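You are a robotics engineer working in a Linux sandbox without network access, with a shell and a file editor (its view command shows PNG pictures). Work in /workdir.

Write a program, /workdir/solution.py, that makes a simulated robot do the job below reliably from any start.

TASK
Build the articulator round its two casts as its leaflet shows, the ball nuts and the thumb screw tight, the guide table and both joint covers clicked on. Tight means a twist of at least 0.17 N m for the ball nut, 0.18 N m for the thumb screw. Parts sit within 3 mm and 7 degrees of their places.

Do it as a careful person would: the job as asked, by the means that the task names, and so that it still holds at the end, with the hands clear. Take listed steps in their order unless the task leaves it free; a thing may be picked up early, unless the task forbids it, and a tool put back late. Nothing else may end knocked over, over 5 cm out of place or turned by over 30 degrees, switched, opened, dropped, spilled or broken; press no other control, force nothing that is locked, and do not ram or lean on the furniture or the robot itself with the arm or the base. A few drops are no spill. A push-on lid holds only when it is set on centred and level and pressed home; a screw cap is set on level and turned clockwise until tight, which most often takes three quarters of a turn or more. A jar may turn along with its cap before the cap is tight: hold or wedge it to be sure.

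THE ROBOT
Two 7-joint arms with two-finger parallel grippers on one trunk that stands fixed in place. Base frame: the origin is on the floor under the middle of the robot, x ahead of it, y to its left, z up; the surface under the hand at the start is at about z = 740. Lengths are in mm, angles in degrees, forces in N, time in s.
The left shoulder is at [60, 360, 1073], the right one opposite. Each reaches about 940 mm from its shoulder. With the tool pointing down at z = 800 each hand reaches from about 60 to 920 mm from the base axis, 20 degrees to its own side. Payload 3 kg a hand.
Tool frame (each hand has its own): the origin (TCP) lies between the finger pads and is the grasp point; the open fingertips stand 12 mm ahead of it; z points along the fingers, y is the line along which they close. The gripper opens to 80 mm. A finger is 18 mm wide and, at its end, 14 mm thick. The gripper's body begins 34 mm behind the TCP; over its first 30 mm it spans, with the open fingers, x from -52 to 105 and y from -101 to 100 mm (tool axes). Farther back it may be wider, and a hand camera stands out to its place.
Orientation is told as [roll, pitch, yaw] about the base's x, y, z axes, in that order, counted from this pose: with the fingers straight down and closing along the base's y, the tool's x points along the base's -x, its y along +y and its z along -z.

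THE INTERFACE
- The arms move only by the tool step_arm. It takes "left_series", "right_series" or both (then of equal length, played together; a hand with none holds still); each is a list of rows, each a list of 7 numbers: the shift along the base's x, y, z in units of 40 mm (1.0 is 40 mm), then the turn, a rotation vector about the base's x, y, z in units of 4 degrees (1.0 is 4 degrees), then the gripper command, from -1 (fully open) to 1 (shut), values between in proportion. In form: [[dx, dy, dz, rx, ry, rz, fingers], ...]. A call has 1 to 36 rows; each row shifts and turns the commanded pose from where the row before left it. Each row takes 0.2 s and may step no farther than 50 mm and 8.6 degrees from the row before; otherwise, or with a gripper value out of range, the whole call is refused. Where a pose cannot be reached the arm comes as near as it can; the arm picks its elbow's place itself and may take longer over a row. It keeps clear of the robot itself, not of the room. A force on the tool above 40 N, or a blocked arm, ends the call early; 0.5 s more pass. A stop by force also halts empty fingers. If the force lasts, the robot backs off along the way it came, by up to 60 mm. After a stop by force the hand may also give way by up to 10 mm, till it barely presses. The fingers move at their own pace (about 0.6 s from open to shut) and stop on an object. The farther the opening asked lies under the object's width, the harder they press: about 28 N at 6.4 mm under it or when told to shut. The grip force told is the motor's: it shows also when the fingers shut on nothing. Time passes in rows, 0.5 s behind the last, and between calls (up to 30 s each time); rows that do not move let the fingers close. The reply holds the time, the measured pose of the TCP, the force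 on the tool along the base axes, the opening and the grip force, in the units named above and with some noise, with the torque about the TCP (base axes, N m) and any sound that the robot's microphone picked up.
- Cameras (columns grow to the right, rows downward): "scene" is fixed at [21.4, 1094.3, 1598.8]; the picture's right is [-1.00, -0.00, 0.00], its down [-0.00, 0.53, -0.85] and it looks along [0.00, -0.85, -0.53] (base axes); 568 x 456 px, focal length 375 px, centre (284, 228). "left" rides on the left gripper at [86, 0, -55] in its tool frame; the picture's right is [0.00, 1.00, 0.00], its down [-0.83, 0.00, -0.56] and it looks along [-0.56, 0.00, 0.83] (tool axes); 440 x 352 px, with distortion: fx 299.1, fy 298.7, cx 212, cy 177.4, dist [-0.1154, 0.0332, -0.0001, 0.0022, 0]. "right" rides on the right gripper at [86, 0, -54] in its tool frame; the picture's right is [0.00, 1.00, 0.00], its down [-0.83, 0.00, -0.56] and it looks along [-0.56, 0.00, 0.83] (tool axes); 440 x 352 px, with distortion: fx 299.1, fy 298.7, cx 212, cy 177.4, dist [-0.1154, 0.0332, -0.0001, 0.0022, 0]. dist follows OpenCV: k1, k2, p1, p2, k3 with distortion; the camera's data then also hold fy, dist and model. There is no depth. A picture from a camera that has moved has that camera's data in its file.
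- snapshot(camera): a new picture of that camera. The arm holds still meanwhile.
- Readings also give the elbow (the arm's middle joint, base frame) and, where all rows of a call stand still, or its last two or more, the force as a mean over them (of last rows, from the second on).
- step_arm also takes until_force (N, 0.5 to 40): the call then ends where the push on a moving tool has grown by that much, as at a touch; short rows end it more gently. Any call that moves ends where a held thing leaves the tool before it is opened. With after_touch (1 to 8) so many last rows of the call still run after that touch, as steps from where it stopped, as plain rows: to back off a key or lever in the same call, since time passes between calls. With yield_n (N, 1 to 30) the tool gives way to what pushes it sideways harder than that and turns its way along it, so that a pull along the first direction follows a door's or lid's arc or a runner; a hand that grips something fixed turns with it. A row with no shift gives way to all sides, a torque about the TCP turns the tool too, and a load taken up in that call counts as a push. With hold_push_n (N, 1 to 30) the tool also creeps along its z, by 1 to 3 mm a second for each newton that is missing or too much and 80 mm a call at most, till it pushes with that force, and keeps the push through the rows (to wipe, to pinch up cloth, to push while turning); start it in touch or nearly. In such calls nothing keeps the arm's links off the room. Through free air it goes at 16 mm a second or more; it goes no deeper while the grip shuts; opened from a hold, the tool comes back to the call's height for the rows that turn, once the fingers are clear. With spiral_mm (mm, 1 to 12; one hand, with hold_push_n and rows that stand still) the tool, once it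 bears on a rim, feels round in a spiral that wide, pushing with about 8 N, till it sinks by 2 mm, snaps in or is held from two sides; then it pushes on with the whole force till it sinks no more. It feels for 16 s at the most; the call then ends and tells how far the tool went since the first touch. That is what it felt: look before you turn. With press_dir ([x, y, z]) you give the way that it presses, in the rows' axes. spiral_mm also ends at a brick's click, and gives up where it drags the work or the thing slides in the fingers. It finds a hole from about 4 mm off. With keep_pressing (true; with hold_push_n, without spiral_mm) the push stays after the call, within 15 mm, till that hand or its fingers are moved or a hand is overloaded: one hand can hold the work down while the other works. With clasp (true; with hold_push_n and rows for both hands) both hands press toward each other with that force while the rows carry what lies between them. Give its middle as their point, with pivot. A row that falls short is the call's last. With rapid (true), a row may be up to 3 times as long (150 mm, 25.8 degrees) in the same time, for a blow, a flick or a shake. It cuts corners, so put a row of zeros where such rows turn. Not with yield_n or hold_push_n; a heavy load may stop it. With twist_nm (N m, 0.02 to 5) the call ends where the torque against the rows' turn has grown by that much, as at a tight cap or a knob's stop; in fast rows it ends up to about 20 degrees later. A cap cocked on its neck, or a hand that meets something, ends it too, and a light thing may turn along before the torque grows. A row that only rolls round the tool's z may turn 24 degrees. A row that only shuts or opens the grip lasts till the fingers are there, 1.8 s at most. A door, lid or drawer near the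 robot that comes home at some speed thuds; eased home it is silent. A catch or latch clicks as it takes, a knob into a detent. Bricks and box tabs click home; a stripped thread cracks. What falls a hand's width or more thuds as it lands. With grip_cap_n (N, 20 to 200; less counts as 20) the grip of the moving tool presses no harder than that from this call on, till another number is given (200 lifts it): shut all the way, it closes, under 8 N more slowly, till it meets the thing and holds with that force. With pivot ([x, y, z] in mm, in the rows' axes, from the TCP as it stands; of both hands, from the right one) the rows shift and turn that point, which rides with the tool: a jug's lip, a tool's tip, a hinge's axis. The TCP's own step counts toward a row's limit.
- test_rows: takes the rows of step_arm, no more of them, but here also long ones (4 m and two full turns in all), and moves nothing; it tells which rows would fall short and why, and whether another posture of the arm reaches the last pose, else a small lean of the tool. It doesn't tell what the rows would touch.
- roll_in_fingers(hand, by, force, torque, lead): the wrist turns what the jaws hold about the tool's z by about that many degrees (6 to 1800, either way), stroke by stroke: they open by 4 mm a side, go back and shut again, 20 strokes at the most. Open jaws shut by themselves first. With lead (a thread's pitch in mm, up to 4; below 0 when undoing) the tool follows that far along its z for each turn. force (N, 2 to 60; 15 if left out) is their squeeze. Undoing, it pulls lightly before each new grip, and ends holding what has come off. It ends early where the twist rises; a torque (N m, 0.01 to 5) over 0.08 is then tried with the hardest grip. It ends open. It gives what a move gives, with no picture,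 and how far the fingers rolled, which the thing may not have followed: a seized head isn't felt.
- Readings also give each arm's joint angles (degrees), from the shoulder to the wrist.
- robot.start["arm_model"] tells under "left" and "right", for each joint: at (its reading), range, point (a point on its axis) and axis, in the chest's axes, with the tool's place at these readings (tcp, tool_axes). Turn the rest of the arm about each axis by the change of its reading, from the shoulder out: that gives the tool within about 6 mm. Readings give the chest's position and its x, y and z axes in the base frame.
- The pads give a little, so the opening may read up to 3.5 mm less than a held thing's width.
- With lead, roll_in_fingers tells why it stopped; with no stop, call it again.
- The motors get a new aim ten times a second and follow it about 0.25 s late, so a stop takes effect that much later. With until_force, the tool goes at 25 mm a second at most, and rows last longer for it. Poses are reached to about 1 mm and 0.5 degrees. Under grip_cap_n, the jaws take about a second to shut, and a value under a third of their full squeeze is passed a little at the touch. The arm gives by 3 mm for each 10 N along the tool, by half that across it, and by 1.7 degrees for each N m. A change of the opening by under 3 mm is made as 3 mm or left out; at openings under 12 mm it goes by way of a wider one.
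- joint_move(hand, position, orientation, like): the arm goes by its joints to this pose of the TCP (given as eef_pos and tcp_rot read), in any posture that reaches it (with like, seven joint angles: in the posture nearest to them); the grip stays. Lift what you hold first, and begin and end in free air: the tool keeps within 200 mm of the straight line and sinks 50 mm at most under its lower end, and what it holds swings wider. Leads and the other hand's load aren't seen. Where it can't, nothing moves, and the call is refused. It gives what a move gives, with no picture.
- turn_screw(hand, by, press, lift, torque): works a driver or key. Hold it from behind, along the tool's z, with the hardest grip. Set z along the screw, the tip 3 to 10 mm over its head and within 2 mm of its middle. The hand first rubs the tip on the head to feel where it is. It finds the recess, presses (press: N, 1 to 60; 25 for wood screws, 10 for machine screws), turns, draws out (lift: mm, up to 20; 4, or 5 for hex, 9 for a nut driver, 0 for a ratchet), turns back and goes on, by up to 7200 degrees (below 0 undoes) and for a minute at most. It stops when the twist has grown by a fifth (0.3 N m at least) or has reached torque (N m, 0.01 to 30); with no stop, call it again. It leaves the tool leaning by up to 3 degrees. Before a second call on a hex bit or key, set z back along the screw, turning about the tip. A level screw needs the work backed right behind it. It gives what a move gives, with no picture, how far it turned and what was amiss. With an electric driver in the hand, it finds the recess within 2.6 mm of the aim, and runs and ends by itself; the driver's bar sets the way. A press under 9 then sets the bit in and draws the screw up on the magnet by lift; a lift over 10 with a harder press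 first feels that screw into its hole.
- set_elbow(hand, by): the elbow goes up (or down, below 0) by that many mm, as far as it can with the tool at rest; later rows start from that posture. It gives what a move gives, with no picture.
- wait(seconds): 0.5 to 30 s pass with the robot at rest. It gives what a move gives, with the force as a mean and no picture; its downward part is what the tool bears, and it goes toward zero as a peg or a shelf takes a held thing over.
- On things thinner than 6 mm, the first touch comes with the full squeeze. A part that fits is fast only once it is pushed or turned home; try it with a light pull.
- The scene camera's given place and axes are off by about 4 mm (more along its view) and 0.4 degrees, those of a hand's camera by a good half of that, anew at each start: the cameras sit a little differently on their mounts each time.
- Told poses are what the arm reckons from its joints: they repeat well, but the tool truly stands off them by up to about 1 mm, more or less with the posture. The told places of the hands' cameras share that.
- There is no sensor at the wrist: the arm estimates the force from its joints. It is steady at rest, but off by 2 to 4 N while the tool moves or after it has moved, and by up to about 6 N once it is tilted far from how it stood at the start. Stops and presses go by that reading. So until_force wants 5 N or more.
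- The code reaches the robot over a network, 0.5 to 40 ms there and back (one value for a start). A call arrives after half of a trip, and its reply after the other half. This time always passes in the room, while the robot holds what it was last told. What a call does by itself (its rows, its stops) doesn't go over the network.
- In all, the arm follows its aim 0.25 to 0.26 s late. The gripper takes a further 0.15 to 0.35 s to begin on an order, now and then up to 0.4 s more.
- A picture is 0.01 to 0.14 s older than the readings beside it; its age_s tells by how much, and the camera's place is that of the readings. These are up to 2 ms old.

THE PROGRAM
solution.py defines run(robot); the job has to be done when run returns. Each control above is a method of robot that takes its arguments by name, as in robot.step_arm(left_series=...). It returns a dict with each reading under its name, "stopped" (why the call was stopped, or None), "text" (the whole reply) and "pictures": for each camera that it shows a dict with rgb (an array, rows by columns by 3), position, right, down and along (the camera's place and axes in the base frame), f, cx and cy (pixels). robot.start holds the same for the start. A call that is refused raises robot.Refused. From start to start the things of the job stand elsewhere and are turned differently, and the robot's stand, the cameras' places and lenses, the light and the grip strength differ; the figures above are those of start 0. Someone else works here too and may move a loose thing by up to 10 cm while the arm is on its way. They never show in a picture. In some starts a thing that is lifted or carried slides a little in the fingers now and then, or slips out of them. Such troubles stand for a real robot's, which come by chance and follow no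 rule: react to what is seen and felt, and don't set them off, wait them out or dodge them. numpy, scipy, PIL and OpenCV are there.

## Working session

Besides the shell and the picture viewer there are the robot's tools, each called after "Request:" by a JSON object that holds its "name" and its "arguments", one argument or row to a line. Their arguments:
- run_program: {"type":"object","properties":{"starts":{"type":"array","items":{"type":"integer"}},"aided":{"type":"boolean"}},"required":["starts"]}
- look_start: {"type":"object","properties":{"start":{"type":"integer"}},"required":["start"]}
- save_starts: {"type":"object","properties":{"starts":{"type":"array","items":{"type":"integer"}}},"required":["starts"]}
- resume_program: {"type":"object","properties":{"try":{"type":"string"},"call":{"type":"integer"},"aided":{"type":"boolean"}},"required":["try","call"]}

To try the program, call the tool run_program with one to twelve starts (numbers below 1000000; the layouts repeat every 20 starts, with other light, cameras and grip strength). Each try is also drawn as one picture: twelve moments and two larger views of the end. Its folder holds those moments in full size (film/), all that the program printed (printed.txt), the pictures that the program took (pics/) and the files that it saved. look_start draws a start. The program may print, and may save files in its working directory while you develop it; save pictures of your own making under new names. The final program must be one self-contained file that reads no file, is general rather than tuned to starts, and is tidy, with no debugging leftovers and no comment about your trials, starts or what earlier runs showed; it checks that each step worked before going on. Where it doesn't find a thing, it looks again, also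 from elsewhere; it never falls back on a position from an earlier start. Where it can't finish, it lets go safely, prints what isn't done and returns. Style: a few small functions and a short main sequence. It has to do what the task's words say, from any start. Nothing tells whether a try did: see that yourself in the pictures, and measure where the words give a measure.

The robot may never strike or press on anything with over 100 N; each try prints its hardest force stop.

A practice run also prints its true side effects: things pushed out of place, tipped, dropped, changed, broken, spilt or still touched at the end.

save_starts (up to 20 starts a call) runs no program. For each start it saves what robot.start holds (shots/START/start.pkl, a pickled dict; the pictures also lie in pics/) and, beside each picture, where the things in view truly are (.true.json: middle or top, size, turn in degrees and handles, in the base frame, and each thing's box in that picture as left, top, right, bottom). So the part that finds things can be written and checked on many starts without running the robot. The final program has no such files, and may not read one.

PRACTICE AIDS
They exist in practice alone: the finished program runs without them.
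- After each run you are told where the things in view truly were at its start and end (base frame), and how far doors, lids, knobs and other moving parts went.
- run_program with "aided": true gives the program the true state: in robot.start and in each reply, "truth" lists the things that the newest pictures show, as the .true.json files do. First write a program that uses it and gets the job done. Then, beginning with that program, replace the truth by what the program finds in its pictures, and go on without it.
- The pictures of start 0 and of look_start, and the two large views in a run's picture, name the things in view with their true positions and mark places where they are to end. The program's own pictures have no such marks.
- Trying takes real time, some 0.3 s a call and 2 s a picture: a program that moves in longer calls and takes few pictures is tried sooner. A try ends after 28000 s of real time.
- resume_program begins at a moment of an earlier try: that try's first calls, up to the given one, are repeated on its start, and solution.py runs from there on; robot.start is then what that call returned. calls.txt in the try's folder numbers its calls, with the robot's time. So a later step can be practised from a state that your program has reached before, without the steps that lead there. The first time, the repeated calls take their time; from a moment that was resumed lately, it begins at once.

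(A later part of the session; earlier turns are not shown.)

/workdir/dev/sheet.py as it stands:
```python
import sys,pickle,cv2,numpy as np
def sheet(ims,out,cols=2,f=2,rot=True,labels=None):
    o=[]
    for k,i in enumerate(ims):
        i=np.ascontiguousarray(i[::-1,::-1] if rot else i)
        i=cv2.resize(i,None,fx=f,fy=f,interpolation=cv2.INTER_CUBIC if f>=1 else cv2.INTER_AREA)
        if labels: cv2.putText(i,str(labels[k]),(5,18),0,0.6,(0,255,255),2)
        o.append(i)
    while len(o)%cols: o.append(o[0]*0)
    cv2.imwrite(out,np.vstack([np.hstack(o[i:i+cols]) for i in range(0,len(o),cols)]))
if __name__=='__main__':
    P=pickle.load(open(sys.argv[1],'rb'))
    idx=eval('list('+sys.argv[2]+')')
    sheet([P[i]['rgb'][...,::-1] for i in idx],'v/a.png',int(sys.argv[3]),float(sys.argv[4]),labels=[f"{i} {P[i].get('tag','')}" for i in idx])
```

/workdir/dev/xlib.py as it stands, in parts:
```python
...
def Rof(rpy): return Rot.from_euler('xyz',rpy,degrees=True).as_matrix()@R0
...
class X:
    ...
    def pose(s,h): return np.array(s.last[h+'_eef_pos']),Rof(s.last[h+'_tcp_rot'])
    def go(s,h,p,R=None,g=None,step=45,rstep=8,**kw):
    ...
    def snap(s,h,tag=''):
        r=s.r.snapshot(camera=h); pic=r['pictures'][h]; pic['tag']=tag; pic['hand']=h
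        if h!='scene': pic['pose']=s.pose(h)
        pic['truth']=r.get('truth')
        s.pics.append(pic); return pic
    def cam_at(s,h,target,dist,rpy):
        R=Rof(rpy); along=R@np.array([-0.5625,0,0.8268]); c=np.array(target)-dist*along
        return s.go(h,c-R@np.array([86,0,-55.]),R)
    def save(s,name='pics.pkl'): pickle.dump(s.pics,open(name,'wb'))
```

Request:
{"name": "run_program", "arguments": {
  "starts": [10,17,16],
  "aided": true
}}

```text
start 10: the program ran to its end; ended at 107 s after 67 calls; force stops 0; side effects: none; picture: runs/005_start10/film.png
truly, at the start (base frame, mm): lower articulator frame middle [601.0, -70.0, 791.0], turned -87.0 degrees; articulator pillar middle [714.0, -250.0, 799.0], turned -88.0 degrees; articulator pillar middle [716.0, -300.0, 799.0], turned -88.0 degrees; articulator crossbar middle [667.0, 96.0, 745.0], turned -85.0 degrees; lower mounting plate middle [397.0, -222.0, 747.0], turned -28.0 degrees; mounted lower cast middle [638.0, -260.0, 757.0], turned -77.0 degrees; wax bite record middle [463.0, -79.0, 744.0], turned -2.0 degrees; mounted upper cast middle [525.0, -363.0, 759.0], turned -32.0 degrees; upper mounting plate middle [386.0, -323.0, 745.0], turned 108.0 degrees; upper articulator frame middle [548.0, 97.0, 745.0], turned -91.0 degrees; incisal pin middle [717.0, -349.0, 804.0], turned -88.0 degrees; ball nut middle [371.0, 63.0, 752.0], turned 138.0 degrees; ball nut middle [429.0, 4.0, 752.0], turned 87.0 degrees; incisal guide table middle [452.0, -138.0, 749.0], turned 111.0 degrees; thumb screw middle [542.0, 69.0, 764.0], turned -1.0 degrees; joint cover middle [756.0, 111.0, 747.0], turned 19.0 degrees
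truly, at the end (base frame, mm): lower articulator frame middle [601.0, -70.0, 791.0], turned -87.0 degrees; articulator pillar middle [714.0, -250.0, 799.0], turned -88.0 degrees; articulator pillar middle [716.0, -300.0, 799.0], turned -88.0 degrees; articulator crossbar middle [667.0, 96.0, 745.0], turned -85.0 degrees; lower mounting plate middle [397.0, -222.0, 747.0], turned -28.0 degrees; mounted lower cast middle [638.0, -260.0, 757.0], turned -77.0 degrees; wax bite record middle [463.0, -79.0, 744.0], turned -2.0 degrees; mounted upper cast middle [525.0, -363.0, 759.0], turned -32.0 degrees; upper mounting plate middle [386.0, -323.0, 745.0], turned 108.0 degrees; upper articulator frame middle [548.0, 97.0, 745.0], turned -91.0 degrees; incisal pin middle [717.0, -349.0, 804.0], turned -88.0 degrees; ball nut middle [371.0, 63.0, 752.0], turned 138.0 degrees; ball nut middle [429.0, 4.0, 752.0], turned 87.0 degrees; incisal guide table middle [452.0, -138.0, 749.0], turned 111.0 degrees; thumb screw middle [542.0, 69.0, 764.0], turned -1.0 degrees; joint cover middle [756.0, 111.0, 747.0], turned 19.0 degrees
short right [371.  56. 833.] [369.4  57.5 831.8]

start 17: the program ran to its end; ended at 85 s after 54 calls; force stops 0; side effects: none; picture: runs/005_start17/film.png
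truly, at the start (base frame, mm): lower articulator frame middle [628.0, -142.0, 791.0], turned -72.0 degrees; articulator pillar middle [764.0, -323.0, 799.0], turned -84.0 degrees; articulator pillar middle [769.0, -373.0, 799.0], turned -84.0 degrees; articulator crossbar middle [720.0, 45.0, 745.0], turned -90.0 degrees; lower mounting plate middle [656.0, -314.0, 747.0], turned 139.0 degrees; mounted lower cast middle [470.0, -170.0, 757.0], turned 94.0 degrees; wax bite record middle [777.0, -230.0, 744.0], turned -89.0 degrees; mounted upper cast middle [353.0, -275.0, 759.0], turned -161.0 degrees; upper mounting plate middle [518.0, -311.0, 745.0], turned -71.0 degrees; upper articulator frame middle [594.0, 69.0, 745.0], turned -79.0 degrees; incisal pin middle [774.0, -421.0, 804.0], turned -84.0 degrees; ball nut middle [344.0, -28.0, 752.0], turned 64.0 degrees; ball nut middle [497.0, -79.0, 752.0], turned -11.0 degrees; incisal guide table middle [773.0, 93.0, 749.0], turned 155.0 degrees; thumb screw middle [458.0, -67.0, 758.0], turned -93.0 degrees; joint cover middle [776.0, -138.0, 747.0], turned -72.0 degrees
truly, at the end (base frame, mm): lower articulator frame middle [628.0, -142.0, 791.0], turned -72.0 degrees; articulator pillar middle [764.0, -323.0, 799.0], turned -84.0 degrees; articulator pillar middle [769.0, -373.0, 799.0], turned -84.0 degrees; articulator crossbar middle [720.0, 45.0, 745.0], turned -90.0 degrees; lower mounting plate middle [656.0, -314.0, 747.0], turned 139.0 degrees; mounted lower cast middle [470.0, -170.0, 757.0], turned 94.0 degrees; wax bite record middle [777.0, -230.0, 744.0], turned -89.0 degrees; mounted upper cast middle [353.0, -275.0, 759.0], turned -161.0 degrees; upper mounting plate middle [518.0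, -311.0, 745.0], turned -71.0 degrees; upper articulator frame middle [594.0, 69.0, 745.0], turned -79.0 degrees; incisal pin middle [774.0, -421.0, 804.0], turned -84.0 degrees; ball nut middle [344.0, -28.0, 752.0], turned 64.0 degrees; ball nut middle [497.0, -79.0, 752.0], turned -11.0 degrees; incisal guide table middle [773.0, 93.0, 749.0], turned 155.0 degrees; thumb screw middle [458.0, -67.0, 758.0], turned -93.0 degrees; joint cover middle [776.0, -138.0, 747.0], turned -72.0 degrees

start 16: the program ran to its end; ended at 86 s after 54 calls; force stops 0; side effects: none; picture: runs/005_start16/film.png
truly, at the start (base frame, mm): lower articulator frame middle [608.0, -165.0, 791.0], turned -89.0 degrees; articulator pillar middle [718.0, -387.0, 799.0], turned -91.0 degrees; articulator pillar middle [717.0, -437.0, 799.0], turned -91.0 degrees; articulator crossbar middle [670.0, -5.0, 745.0], turned -90.0 degrees; lower mounting plate middle [372.0, -296.0, 747.0], turned 125.0 degrees; mounted lower cast middle [562.0, -331.0, 757.0], turned -91.0 degrees; wax bite record middle [731.0, -311.0, 744.0], turned -89.0 degrees; mounted upper cast middle [393.0, -191.0, 759.0], turned 149.0 degrees; upper mounting plate middle [483.0, -447.0, 745.0], turned -23.0 degrees; upper articulator frame middle [548.0, -10.0, 745.0], turned -90.0 degrees; incisal pin middle [715.0, -486.0, 804.0], turned -91.0 degrees; ball nut middle [722.0, 45.0, 752.0], turned 15.0 degrees; ball nut middle [470.0, -226.0, 752.0], turned -99.0 degrees; incisal guide table middle [658.0, -333.0, 749.0], turned 133.0 degrees; thumb screw middle [631.0, -450.0, 758.0], turned -51.0 degrees; joint cover middle [384.0, 8.0, 747.0], turned 138.0 degrees
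truly, at the end (base frame, mm): lower articulator frame middle [608.0, -165.0, 791.0], turned -89.0 degrees; articulator pillar middle [718.0, -387.0, 799.0], turned -91.0 degrees; articulator pillar middle [717.0, -437.0, 799.0], turned -91.0 degrees; articulator crossbar middle [670.0, -5.0, 745.0], turned -90.0 degrees; lower mounting plate middle [372.0, -296.0, 747.0], turned 125.0 degrees; mounted lower cast middle [562.0, -331.0, 757.0], turned -91.0 degrees; wax bite record middle [731.0, -311.0, 744.0], turned -89.0 degrees; mounted upper cast middle [393.0, -191.0, 759.0], turned 149.0 degrees; upper mounting plate middle [483.0, -447.0, 745.0], turned -23.0 degrees; upper articulator frame middle [548.0, -10.0, 745.0], turned -90.0 degrees; incisal pin middle [715.0, -486.0, 804.0], turned -91.0 degrees; ball nut middle [722.0, 45.0, 752.0], turned 15.0 degrees; ball nut middle [470.0, -226.0, 752.0], turned -99.0 degrees; incisal guide table middle [658.0, -333.0, 749.0], turned 133.0 degrees; thumb screw middle [631.0, -450.0, 758.0], turned -51.0 degrees; joint cover middle [384.0, 8.0, 747.0], turned 138.0 degrees
```

```bash
cd /workdir; python3 -c "
import sys;sys.path.insert(0,'dev')
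from sheet import *
ims=[];lab=[];seen={}
for s in (10,17,16):
    P=pickle.load(open(f'runs/005_start{s}/pics.pkl','rb'))
    for i,p in enumerate(P):
        n=p['tag'].split(' [')[0]
        if seen.setdefault(n,s)!=s or i%6==4: continue
        h=85 if any(k in n for k in ('cast','plate','wax')) else 45
        ims.append(cv2.resize(p['rgb'][177-h:177+h,214-h:214+h,::-1],(300,300),interpolation=cv2.INTER_CUBIC));lab.append(f'{s}/{i}')
print(seen)
sheet(ims[:25],'v/a.png',5,1,labels=lab)
sheet(ims[25:],'v/b.png',5,1,labels=lab[25:])
print([ (p['f'],p['cx'],p['cy'],p['dist']) for p in P[:1]])
for s in range(20):
    d=pickle.load(open(f'shots/{s}/start.pkl','rb'));p=d['pictures']['right'];print(s,p['f'],p['fy'],p['cx'],p['cy'],p['dist'],p['rgb'].shape,np.round(p['position']-d['right_eef_pos'],1),p['along'],d['left_eef_pos'],d['right_eef_pos'])
"
```

```text
{'lower mounting plate': 10, 'wax bite record': 10, 'upper mounting plate': 10, 'ball nut': 10, 'incisal guide table': 10, 'mounted lower cast': 17, 'mounted upper cast': 17, 'thumb screw': 17, 'joint cover': 16}
[(299.1, 212.0, 177.4, array([-1.154e-01,  3.320e-02, -1.000e-04,  2.200e-03,  0.000e+00]))]
0 299.1 298.7 212.0 177.4 [-1.154e-01  3.320e-02 -1.000e-04  2.200e-03  0.000e+00] (352, 440, 3) [-85.6   0.4  55.7] [ 0.5639 -0.001  -0.8258] [481.1, 60.4, 1038.4] [515.5, -335.9, 1020.2]
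1 299.1 298.7 212.0 177.4 [-1.154e-01  3.320e-02 -1.000e-04  2.200e-03  0.000e+00] (352, 440, 3) [-85.5   0.1  55.7] [ 0.5646 -0.0019 -0.8254] [539.4, 405.4, 1038.9] [511.3, -96.4, 1057.1]
2 299.1 298.7 212.0 177.4 [-1.154e-01  3.320e-02 -1.000e-04  2.200e-03  0.000e+00] (352, 440, 3) [-85.7   0.5  55.7] [ 0.5617 -0.0011 -0.8274] [528.4, 239.9, 1076.2] [631.7, -273.4, 982.3]
3 299.1 298.7 212.0 177.4 [-1.154e-01  3.320e-02 -1.000e-04  2.200e-03  0.000e+00] (352, 440, 3) [-85.8   0.4  55.3] [ 5.629e-01  6.000e-04 -8.265e-01] [489.4, 242.7, 1090.2] [564.4, -185.9, 1039.0]
4 299.1 298.7 212.0 177.4 [-1.154e-01  3.320e-02 -1.000e-04  2.200e-03  0.000e+00] (352, 440, 3) [-86.    0.1  55.6] [ 5.605e-01 -1.000e-04 -8.282e-01] [550.9, 319.5, 1004.1] [614.4, -226.2, 1073.4]
5 299.1 298.7 212.0 177.4 [-1.154e-01  3.320e-02 -1.000e-04  2.200e-03  0.000e+00] (352, 440, 3) [-85.6   0.7  55.6] [ 0.5628  0.     -0.8265] [490.4, 175.6, 1050.9] [538.8, -273.5, 1053.0]
6 299.1 298.7 212.0 177.4 [-1.154e-01  3.320e-02 -1.000e-04  2.200e-03  0.000e+00] (352, 440, 3) [-85.5   0.5  55.5] [ 5.627e-01 -3.000e-04 -8.267e-01] [534.5, 155.1, 983.0] [517.6, -297.5, 1059.1]
7 299.1 298.7 212.0 177.4 [-1.154e-01  3.320e-02 -1.000e-04  2.200e-03  0.000e+00] (352, 440, 3) [-85.2  -0.4  55.5] [ 5.628e-01  4.000e-04 -8.266e-01] [534.7, 312.4, 1040.1] [605.0, -157.9, 1016.7]
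8 299.1 298.7 212.0 177.4 [-1.154e-01  3.320e-02 -1.000e-04  2.200e-03  0.000e+00] (352, 440, 3) [-85.8  -0.2  55.4] [ 0.5627  0.0012 -0.8267] [573.3, 286.7, 1045.8] [610.4, -200.7, 1019.8]
9 299.1 298.7 212.0 177.4 [-1.154e-01  3.320e-02 -1.000e-04  2.200e-03  0.000e+00] (352, 440, 3) [-85.8   0.1  55.2] [ 5.639e-01  1.000e-04 -8.258e-01] [652.1, 143.4, 1045.4] [495.1, -331.1, 1015.2]
10 299.1 298.7 212.0 177.4 [-1.154e-01  3.320e-02 -1.000e-04  2.200e-03  0.000e+00] (352, 440, 3) [-85.7   0.7  55.2] [ 5.608e-01 -1.000e-04 -8.280e-01] [489.1, 167.2, 1086.2] [484.0, -190.8, 1024.5]
11 299.1 298.7 212.0 177.4 [-1.154e-01  3.320e-02 -1.000e-04  2.200e-03  0.000e+00] (352, 440, 3) [-85.6   0.3  55.7] [ 5.623e-01  4.000e-04 -8.269e-01] [613.0, 217.5, 1049.9] [585.2, -171.9, 1028.1]
12 299.1 298.7 212.0 177.4 [-1.154e-01  3.320e-02 -1.000e-04  2.200e-03  0.000e+00] (352, 440, 3) [-85.5   0.6  55.5] [ 5.616e-01 -5.000e-04 -8.275e-01] [516.3, 106.2, 1039.2] [545.5, -373.8, 1040.4]
13 299.1 298.7 212.0 177.4 [-1.154e-01  3.320e-02 -1.000e-04  2.200e-03  0.000e+00] (352, 440, 3) [-85.8   0.8  55.6] [ 5.624e-01  8.000e-04 -8.269e-01] [526.9, 306.7, 1077.1] [613.5, -163.1, 1081.0]
14 299.1 298.7 212.0 177.4 [-1.154e-01  3.320e-02 -1.000e-04  2.200e-03  0.000e+00] (352, 440, 3) [-85.1  -0.1  55.2] [ 0.5607  0.0009 -0.828 ] [548.2, 269.0, 1048.0] [498.7, -163.6, 1051.7]
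15 299.1 298.7 212.0 177.4 [-1.154e-01  3.320e-02 -1.000e-04  2.200e-03  0.000e+00] (352, 440, 3) [-85.5   0.6  55.4] [ 0.5632 -0.0026 -0.8263] [525.8, 156.8, 1042.8] [572.2, -306.7, 1040.4]
16 299.1 298.7 212.0 177.4 [-1.154e-01  3.320e-02 -1.000e-04  2.200e-03  0.000e+00] (352, 440, 3) [-85.5  -0.6  55.4] [ 0.5621  0.     -0.8271] [408.6, 41.2, 1080.1] [432.1, -340.6, 1005.8]
17 299.1 298.7 212.0 177.4 [-1.154e-01  3.320e-02 -1.000e-04  2.200e-03  0.000e+00] (352, 440, 3) [-85.6  -0.5  55.4] [ 5.634e-01 -2.000e-04 -8.263e-01] [579.6, 107.5, 1065.3] [525.6, -312.9, 1080.9]
18 299.1 298.7 212.0 177.4 [-1.154e-01  3.320e-02 -1.000e-04  2.200e-03  0.000e+00] (352, 440, 3) [-85.4  -0.1  55.4] [ 0.5614 -0.001  -0.8276] [584.2, 97.9, 984.5] [564.9, -355.5, 1066.6]
19 299.1 298.7 212.0 177.4 [-1.154e-01  3.320e-02 -1.000e-04  2.200e-03  0.000e+00] (352, 440, 3) [-85.9   0.5  55.5] [ 5.616e-01 -7.000e-04 -8.274e-01] [612.1, 170.5, 1000.0] [326.3, -684.5, 1009.5]
```

View /workdir/v/a.png

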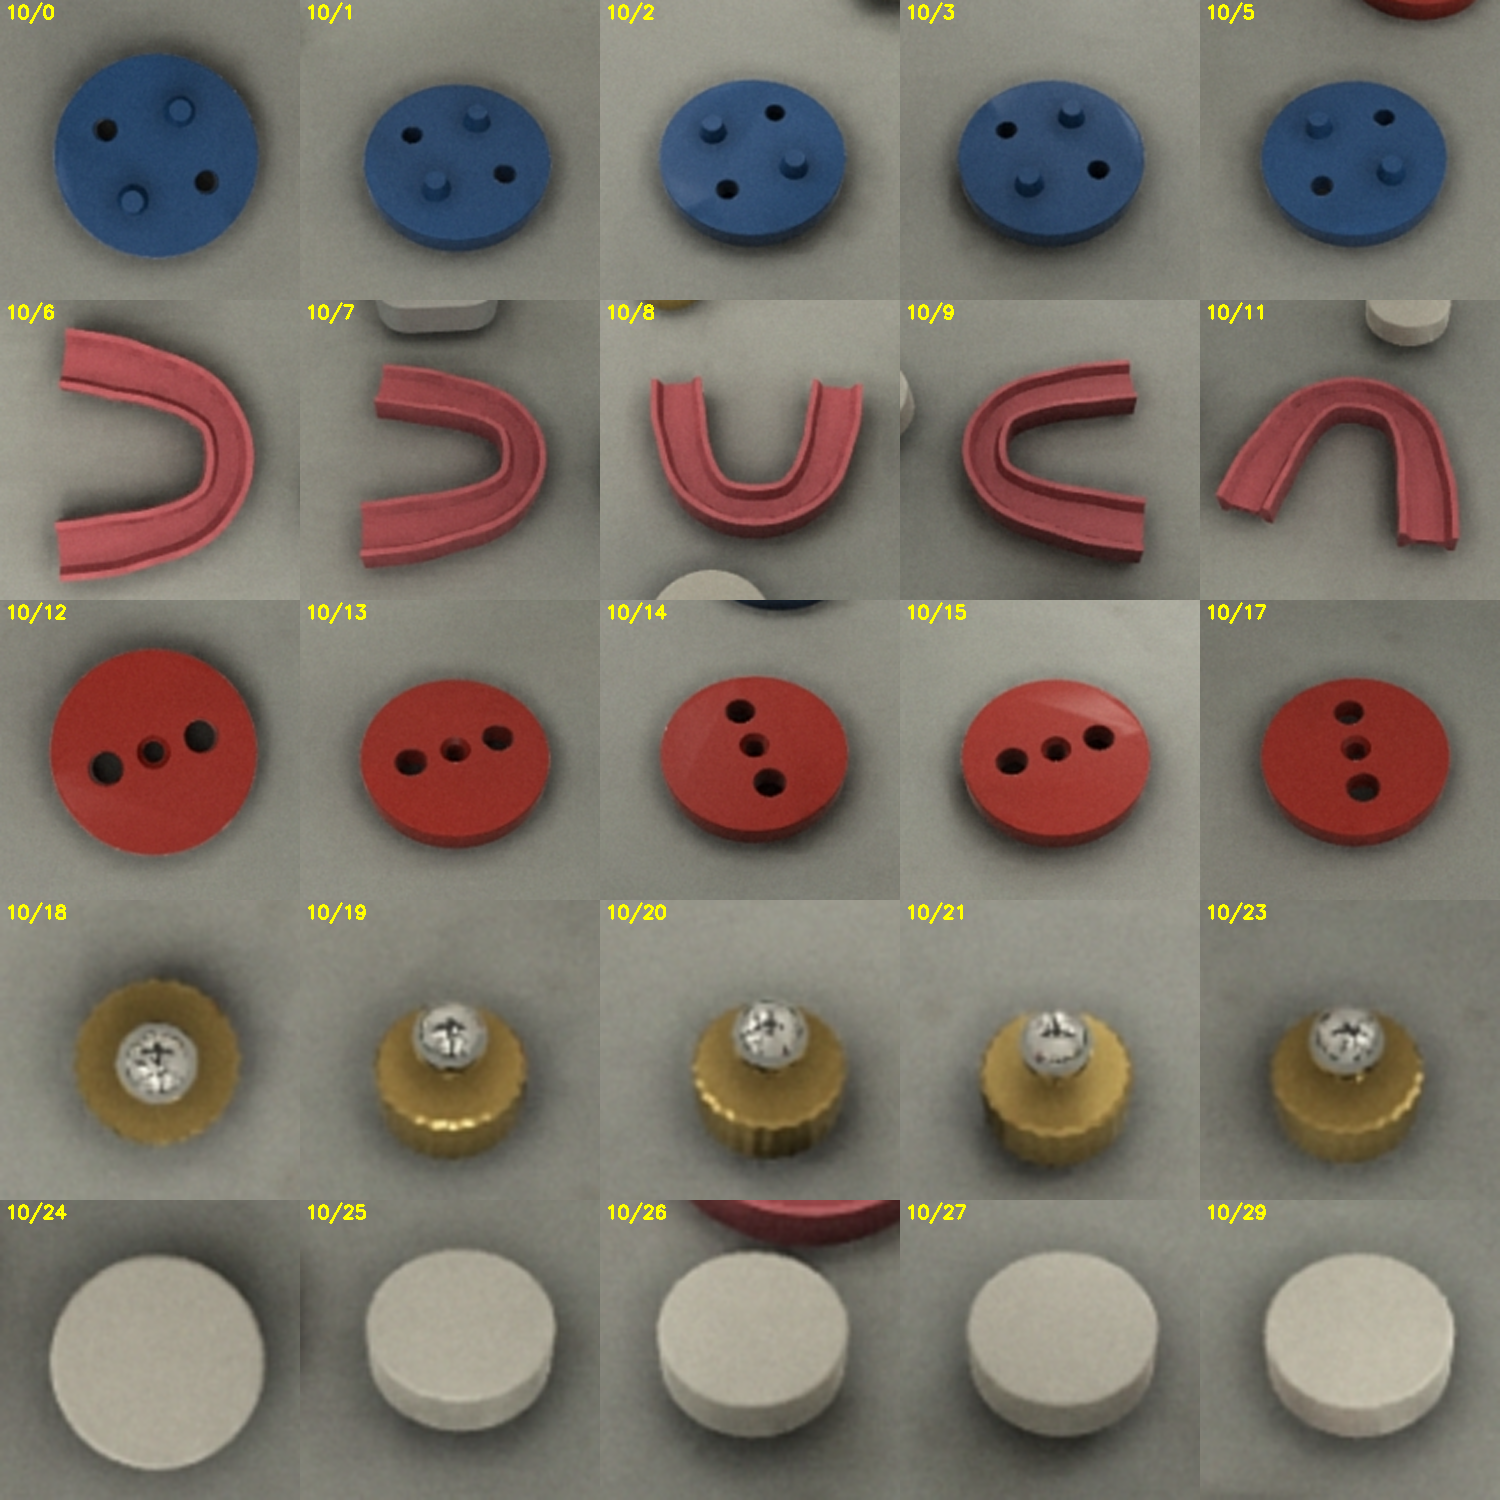

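View /workdir/v/b.png

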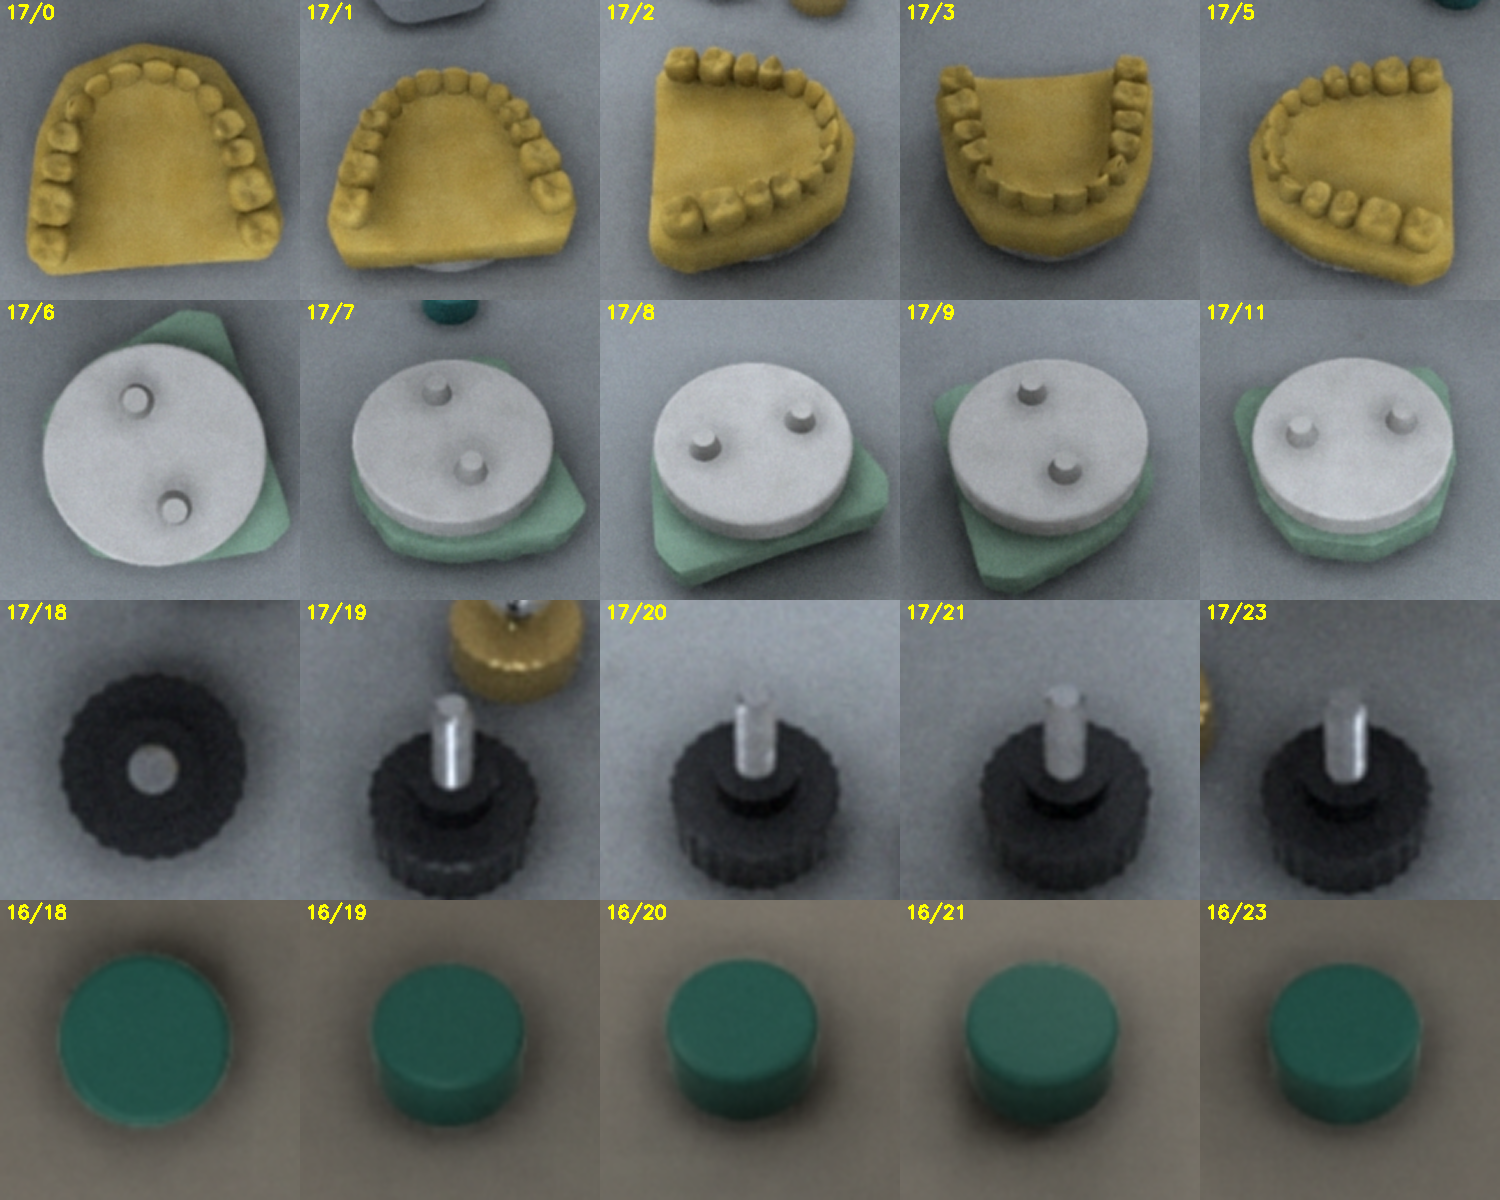

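```bash
cd /workdir; cat dev/xlib.py > solution.py; cat >> solution.py <<'E'
def run(robot):
    x=X(robot); t0=time.time()
    T=robot.start['truth']
    T={t['name']:t for t in T}
    x.go('left',[400,500,1040])
    def views(name,c,L):
        for rpy,d in L:
            x.cam_at('right',c,d,rpy); x.snap('right',f"{name} {rpy}")
    c=np.array(T['lower articulator frame']['centre']); c[2]=760
    views('lf',c,[([0,34,0],230),([0,0,0],250),([0,0,90],250),([0,0,180],250),([0,0,45],250),([0,0,-70],250)])
    views('lf',c+[-20,0,0],[([0,0,0],250),([0,34,0],140),([0,0,0],160),([0,-25,0],260)])
    views('post',c+[68,-55,70],[([0,0,0],250),([0,0,0],135),([0,-30,0],140),([0,0,0],250)])
    c=np.array(T['upper articulator frame']['centre'])
    views('uf',c,[([0,0,0],250),([0,30,0],190),([0,0,0],200),([0,0,0],250),([0,0,90],250),([0,0,180],250),([0,0,90],250)])
    c=np.array(T['articulator crossbar']['centre'])
    views('cb',c-[20,0,0],[([0,0,0],250),([0,15,0],160),([0,0,0],300)])
    c=np.array(T['articulator pillar']['centre'])
    views('pil',c,[([0,0,0],300),([0,20,0],200),([0,-30,0],200)])
    x.go('right',[500,-130,1040],Rof([0,0,0]))
    x.save(); print('real',time.time()-t0)
E
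```

```text
(no output)
```

Request:
{"name": "run_program", "arguments": {
  "starts": [9],
  "aided": true
}}

```text
start 9: the program ran to its end; ended at 65 s after 56 calls; force stops 1, the hardest at 40 N; side effects: none; picture: runs/006_start9/film.png
truly, at the start (base frame, mm): lower articulator frame middle [577.0, -204.0, 791.0], turned -82.0 degrees; articulator pillar middle [725.0, -386.0, 799.0], turned -89.0 degrees; articulator pillar middle [726.0, -436.0, 799.0], turned -89.0 degrees; articulator crossbar middle [672.0, 3.0, 745.0], turned -92.0 degrees; lower mounting plate middle [315.0, -389.0, 747.0], turned 170.0 degrees; mounted lower cast middle [614.0, -334.0, 757.0], turned -9.0 degrees; wax bite record middle [419.0, -256.0, 744.0], turned 133.0 degrees; mounted upper cast middle [623.0, -453.0, 759.0], turned -54.0 degrees; upper mounting plate middle [517.0, -385.0, 745.0], turned 1.0 degrees; upper articulator frame middle [489.0, 99.0, 745.0], turned 161.0 degrees; incisal pin middle [727.0, -485.0, 804.0], turned -89.0 degrees; ball nut middle [441.0, -108.0, 752.0], turned 7.0 degrees; ball nut middle [371.0, -140.0, 752.0], turned -165.0 degrees; incisal guide table middle [555.0, -57.0, 749.0], turned 145.0 degrees; thumb screw middle [610.0, -119.0, 758.0], turned -87.0 degrees; joint cover middle [722.0, 86.0, 747.0], turned 97.0 degrees
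truly, at the end (base frame, mm): lower articulator frame middle [578.0, -203.0, 791.0], turned -83.0 degrees; articulator pillar middle [725.0, -386.0, 799.0], turned -89.0 degrees; articulator pillar middle [726.0, -436.0, 799.0], turned -89.0 degrees; articulator crossbar middle [672.0, 3.0, 745.0], turned -92.0 degrees; lower mounting plate middle [315.0, -389.0, 747.0], turned 170.0 degrees; mounted lower cast middle [614.0, -334.0, 757.0], turned -9.0 degrees; wax bite record middle [419.0, -256.0, 744.0], turned 133.0 degrees; mounted upper cast middle [623.0, -453.0, 759.0], turned -54.0 degrees; upper mounting plate middle [517.0, -385.0, 745.0], turned 1.0 degrees; upper articulator frame middle [489.0, 99.0, 745.0], turned 161.0 degrees; incisal pin middle [727.0, -485.0, 804.0], turned -89.0 degrees; ball nut middle [441.0, -108.0, 752.0], turned 7.0 degrees; ball nut middle [371.0, -140.0, 752.0], turned -165.0 degrees; incisal guide table middle [555.0, -57.0, 749.0], turned 145.0 degrees; thumb screw middle [610.0, -119.0, 758.0], turned -87.0 degrees; joint cover middle [722.0, 86.0, 747.0], turned 97.0 degrees
STOP stopped in row 5 (right hand): the force on the tool passed its limit at 40 N (the readings are from after the stop); the commanded pose is now the measured one
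short right [ 597. -204.  806.] [ 594.1 -203.7  809.6]
short right [434.  99. 897.] [436.2  98.5 897.6]
short right [489.  44. 897.] [487.2  45.5 896.3]
real 39.12266254425049
```

```bash
cd /workdir; python3 dev/sheet.py runs/006_start9/pics.pkl "[0,2,3,7,9,11,12,15,18,22,25,26]" 3 1.4
```

```text
(no output)
```

View /workdir/v/a.png

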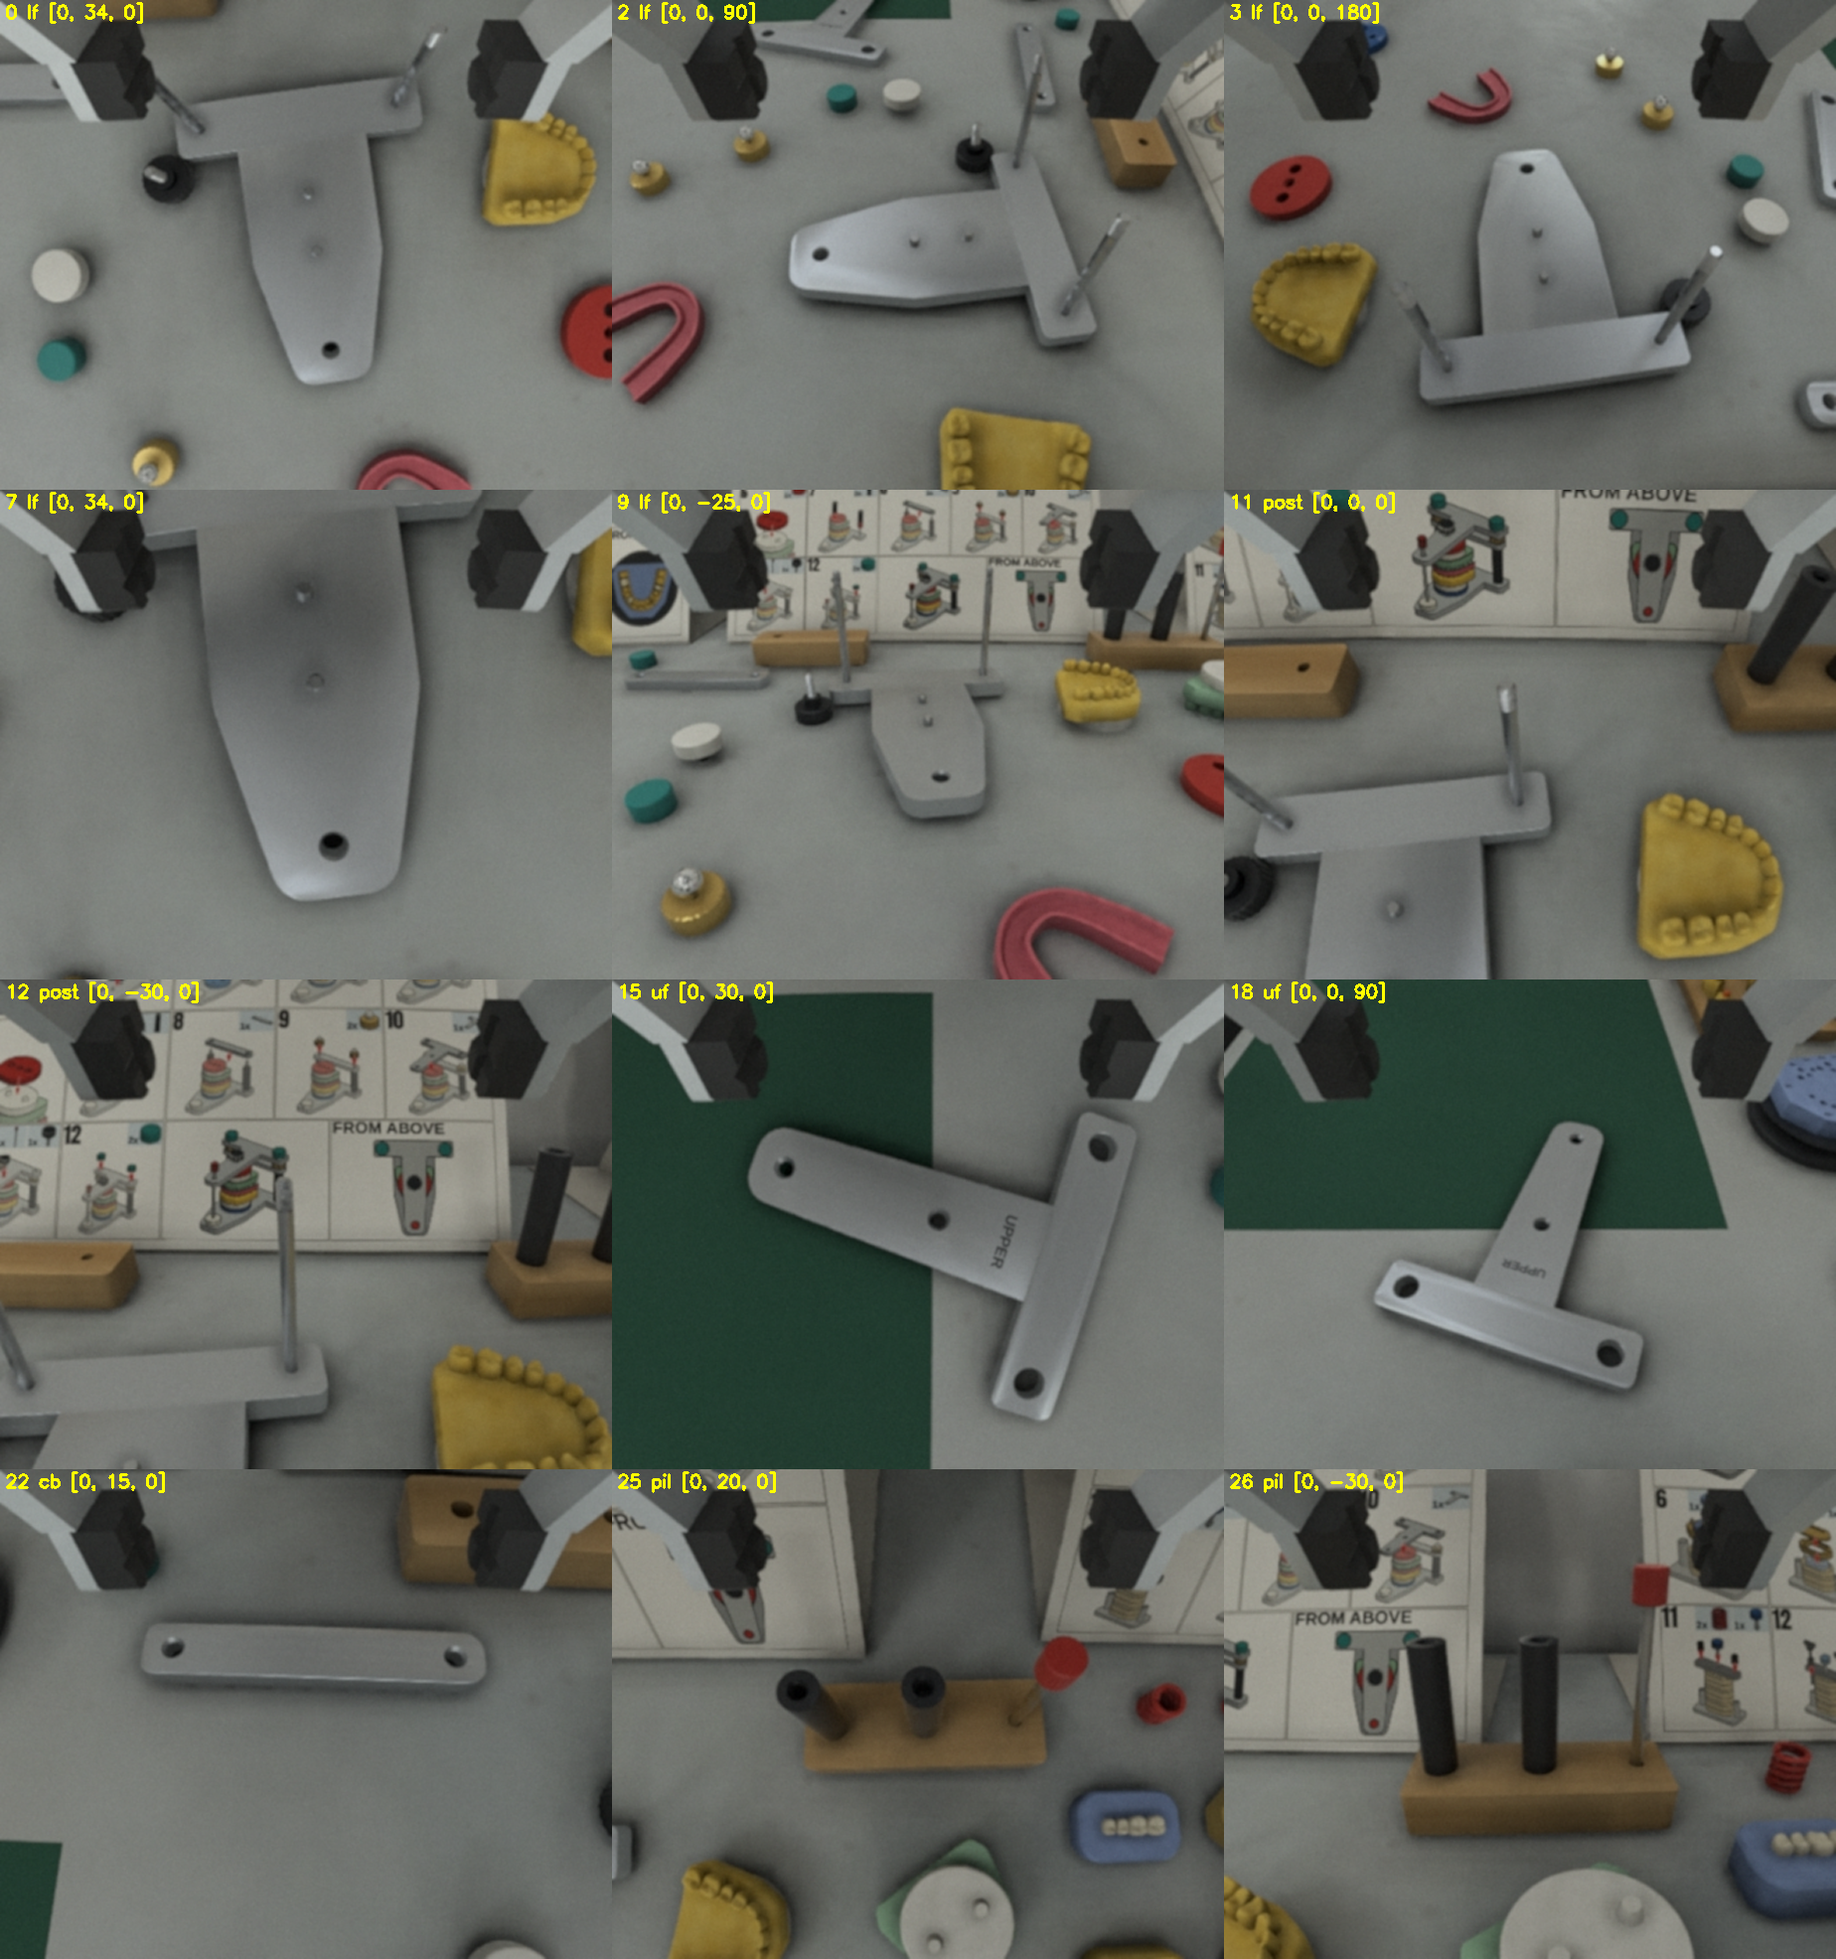

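```bash
cd /workdir; cat dev/xlib.py > solution.py; cat >> solution.py <<'E'
def run(robot):
    x=X(robot); t0=time.time()
    T=robot.start['truth']
    x.go('left',[450,300,1040])
    seen=set()
    for t in T:
        c=np.array(t['centre']); n=t['name']
        if c[0]>475 or n in seen: continue
        seen.add(n)
        yaw=(t['yaw']+90+90)%180-90 if ('cast' in n or 'wax' in n) else (90 if 'guide' in n else 0)
        z={'mounted lower cast':762,'mounted upper cast':776,'thumb screw':770,'incisal guide table':760}.get(n,754)
        x.go('right',[c[0],c[1],900],Rof([0,0,yaw]),-1 if t['size'][0]>40 else -0.2)
        x.go('right',[c[0],c[1],z]); 
        r=robot.step_arm(right_series=[[0,0,0,0,0,0,1]]*2,grip_cap_n=20); x.last=r; x.g['right']=1
        print(n,r['right_grip_width'],r['right_gripper_force'],r['right_ft_force'],r['right_eef_pos'])
        x.go('right',[c[0],c[1],900]); x.snap('right',n+' held')
        x.go('right',[450,-60,980],Rof([90,0,0]))
        tg=[450,-50,980]
        x.cam_at('left',tg,200,[-90,0,-34]);x.cam_at('left',tg,140,[-90,0,-34]); x.snap('left',n)
        x.go('right',[450,-60,980],Rof([45,0,0])); x.snap('left',n)
        x.cam_at('left',[450,-60,975],190,[-90,0,-34])
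        x.go('right',[450,-60,980],Rof([0,0,90])); 
        x.cam_at('left',[450,-60,975],160,[-90,0,-34]);x.snap('left',n)
        x.cam_at('left',tg,300,[-90,0,-34])
        x.go('right',[c[0],c[1],900],Rof([0,0,yaw]))
        x.go('right',[c[0],c[1],z+0.5]); 
        x.g['right']=-1 if t['size'][0]>40 else -0.2
        x.last=robot.step_arm(right_series=[[0,0,0,0,0,0,x.g['right']]]*2)
        x.go('right',[c[0],c[1],900])
    if 'joint cover' in seen:
        x.cam_at('left',[450,-60,1020],330,[-90,0,-34])
        for yaw in (0,90,180):
            x.go('right',[450,-60,980],Rof([0,0,yaw]),-1); p=x.snap('left',f'grip {yaw}'); p['other']=x.pose('right')
        x.go('right',[450,-60,980],Rof([0,0,90]),-1)
        x.cam_at('left',[450,-60,990],180,[-90,0,-34])
        for g in (-1,0,1):
            x.g['right']=g;x.last=robot.step_arm(right_series=[[0,0,0,0,0,0,g]]*2);p=x.snap('left',f'grip g{g}'); p['other']=x.pose('right');x.snap('right',f'g{g}')
        x.cam_at('left',[450,-60,980],330,[-90,0,-34])
        x.go('right',[450,-60,980],Rof([90,0,0]),-1); p=x.snap('left',f'grip front'); p['other']=x.pose('right')
    x.save(); print('real',time.time()-t0)
E
```

```text
(no output)
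```

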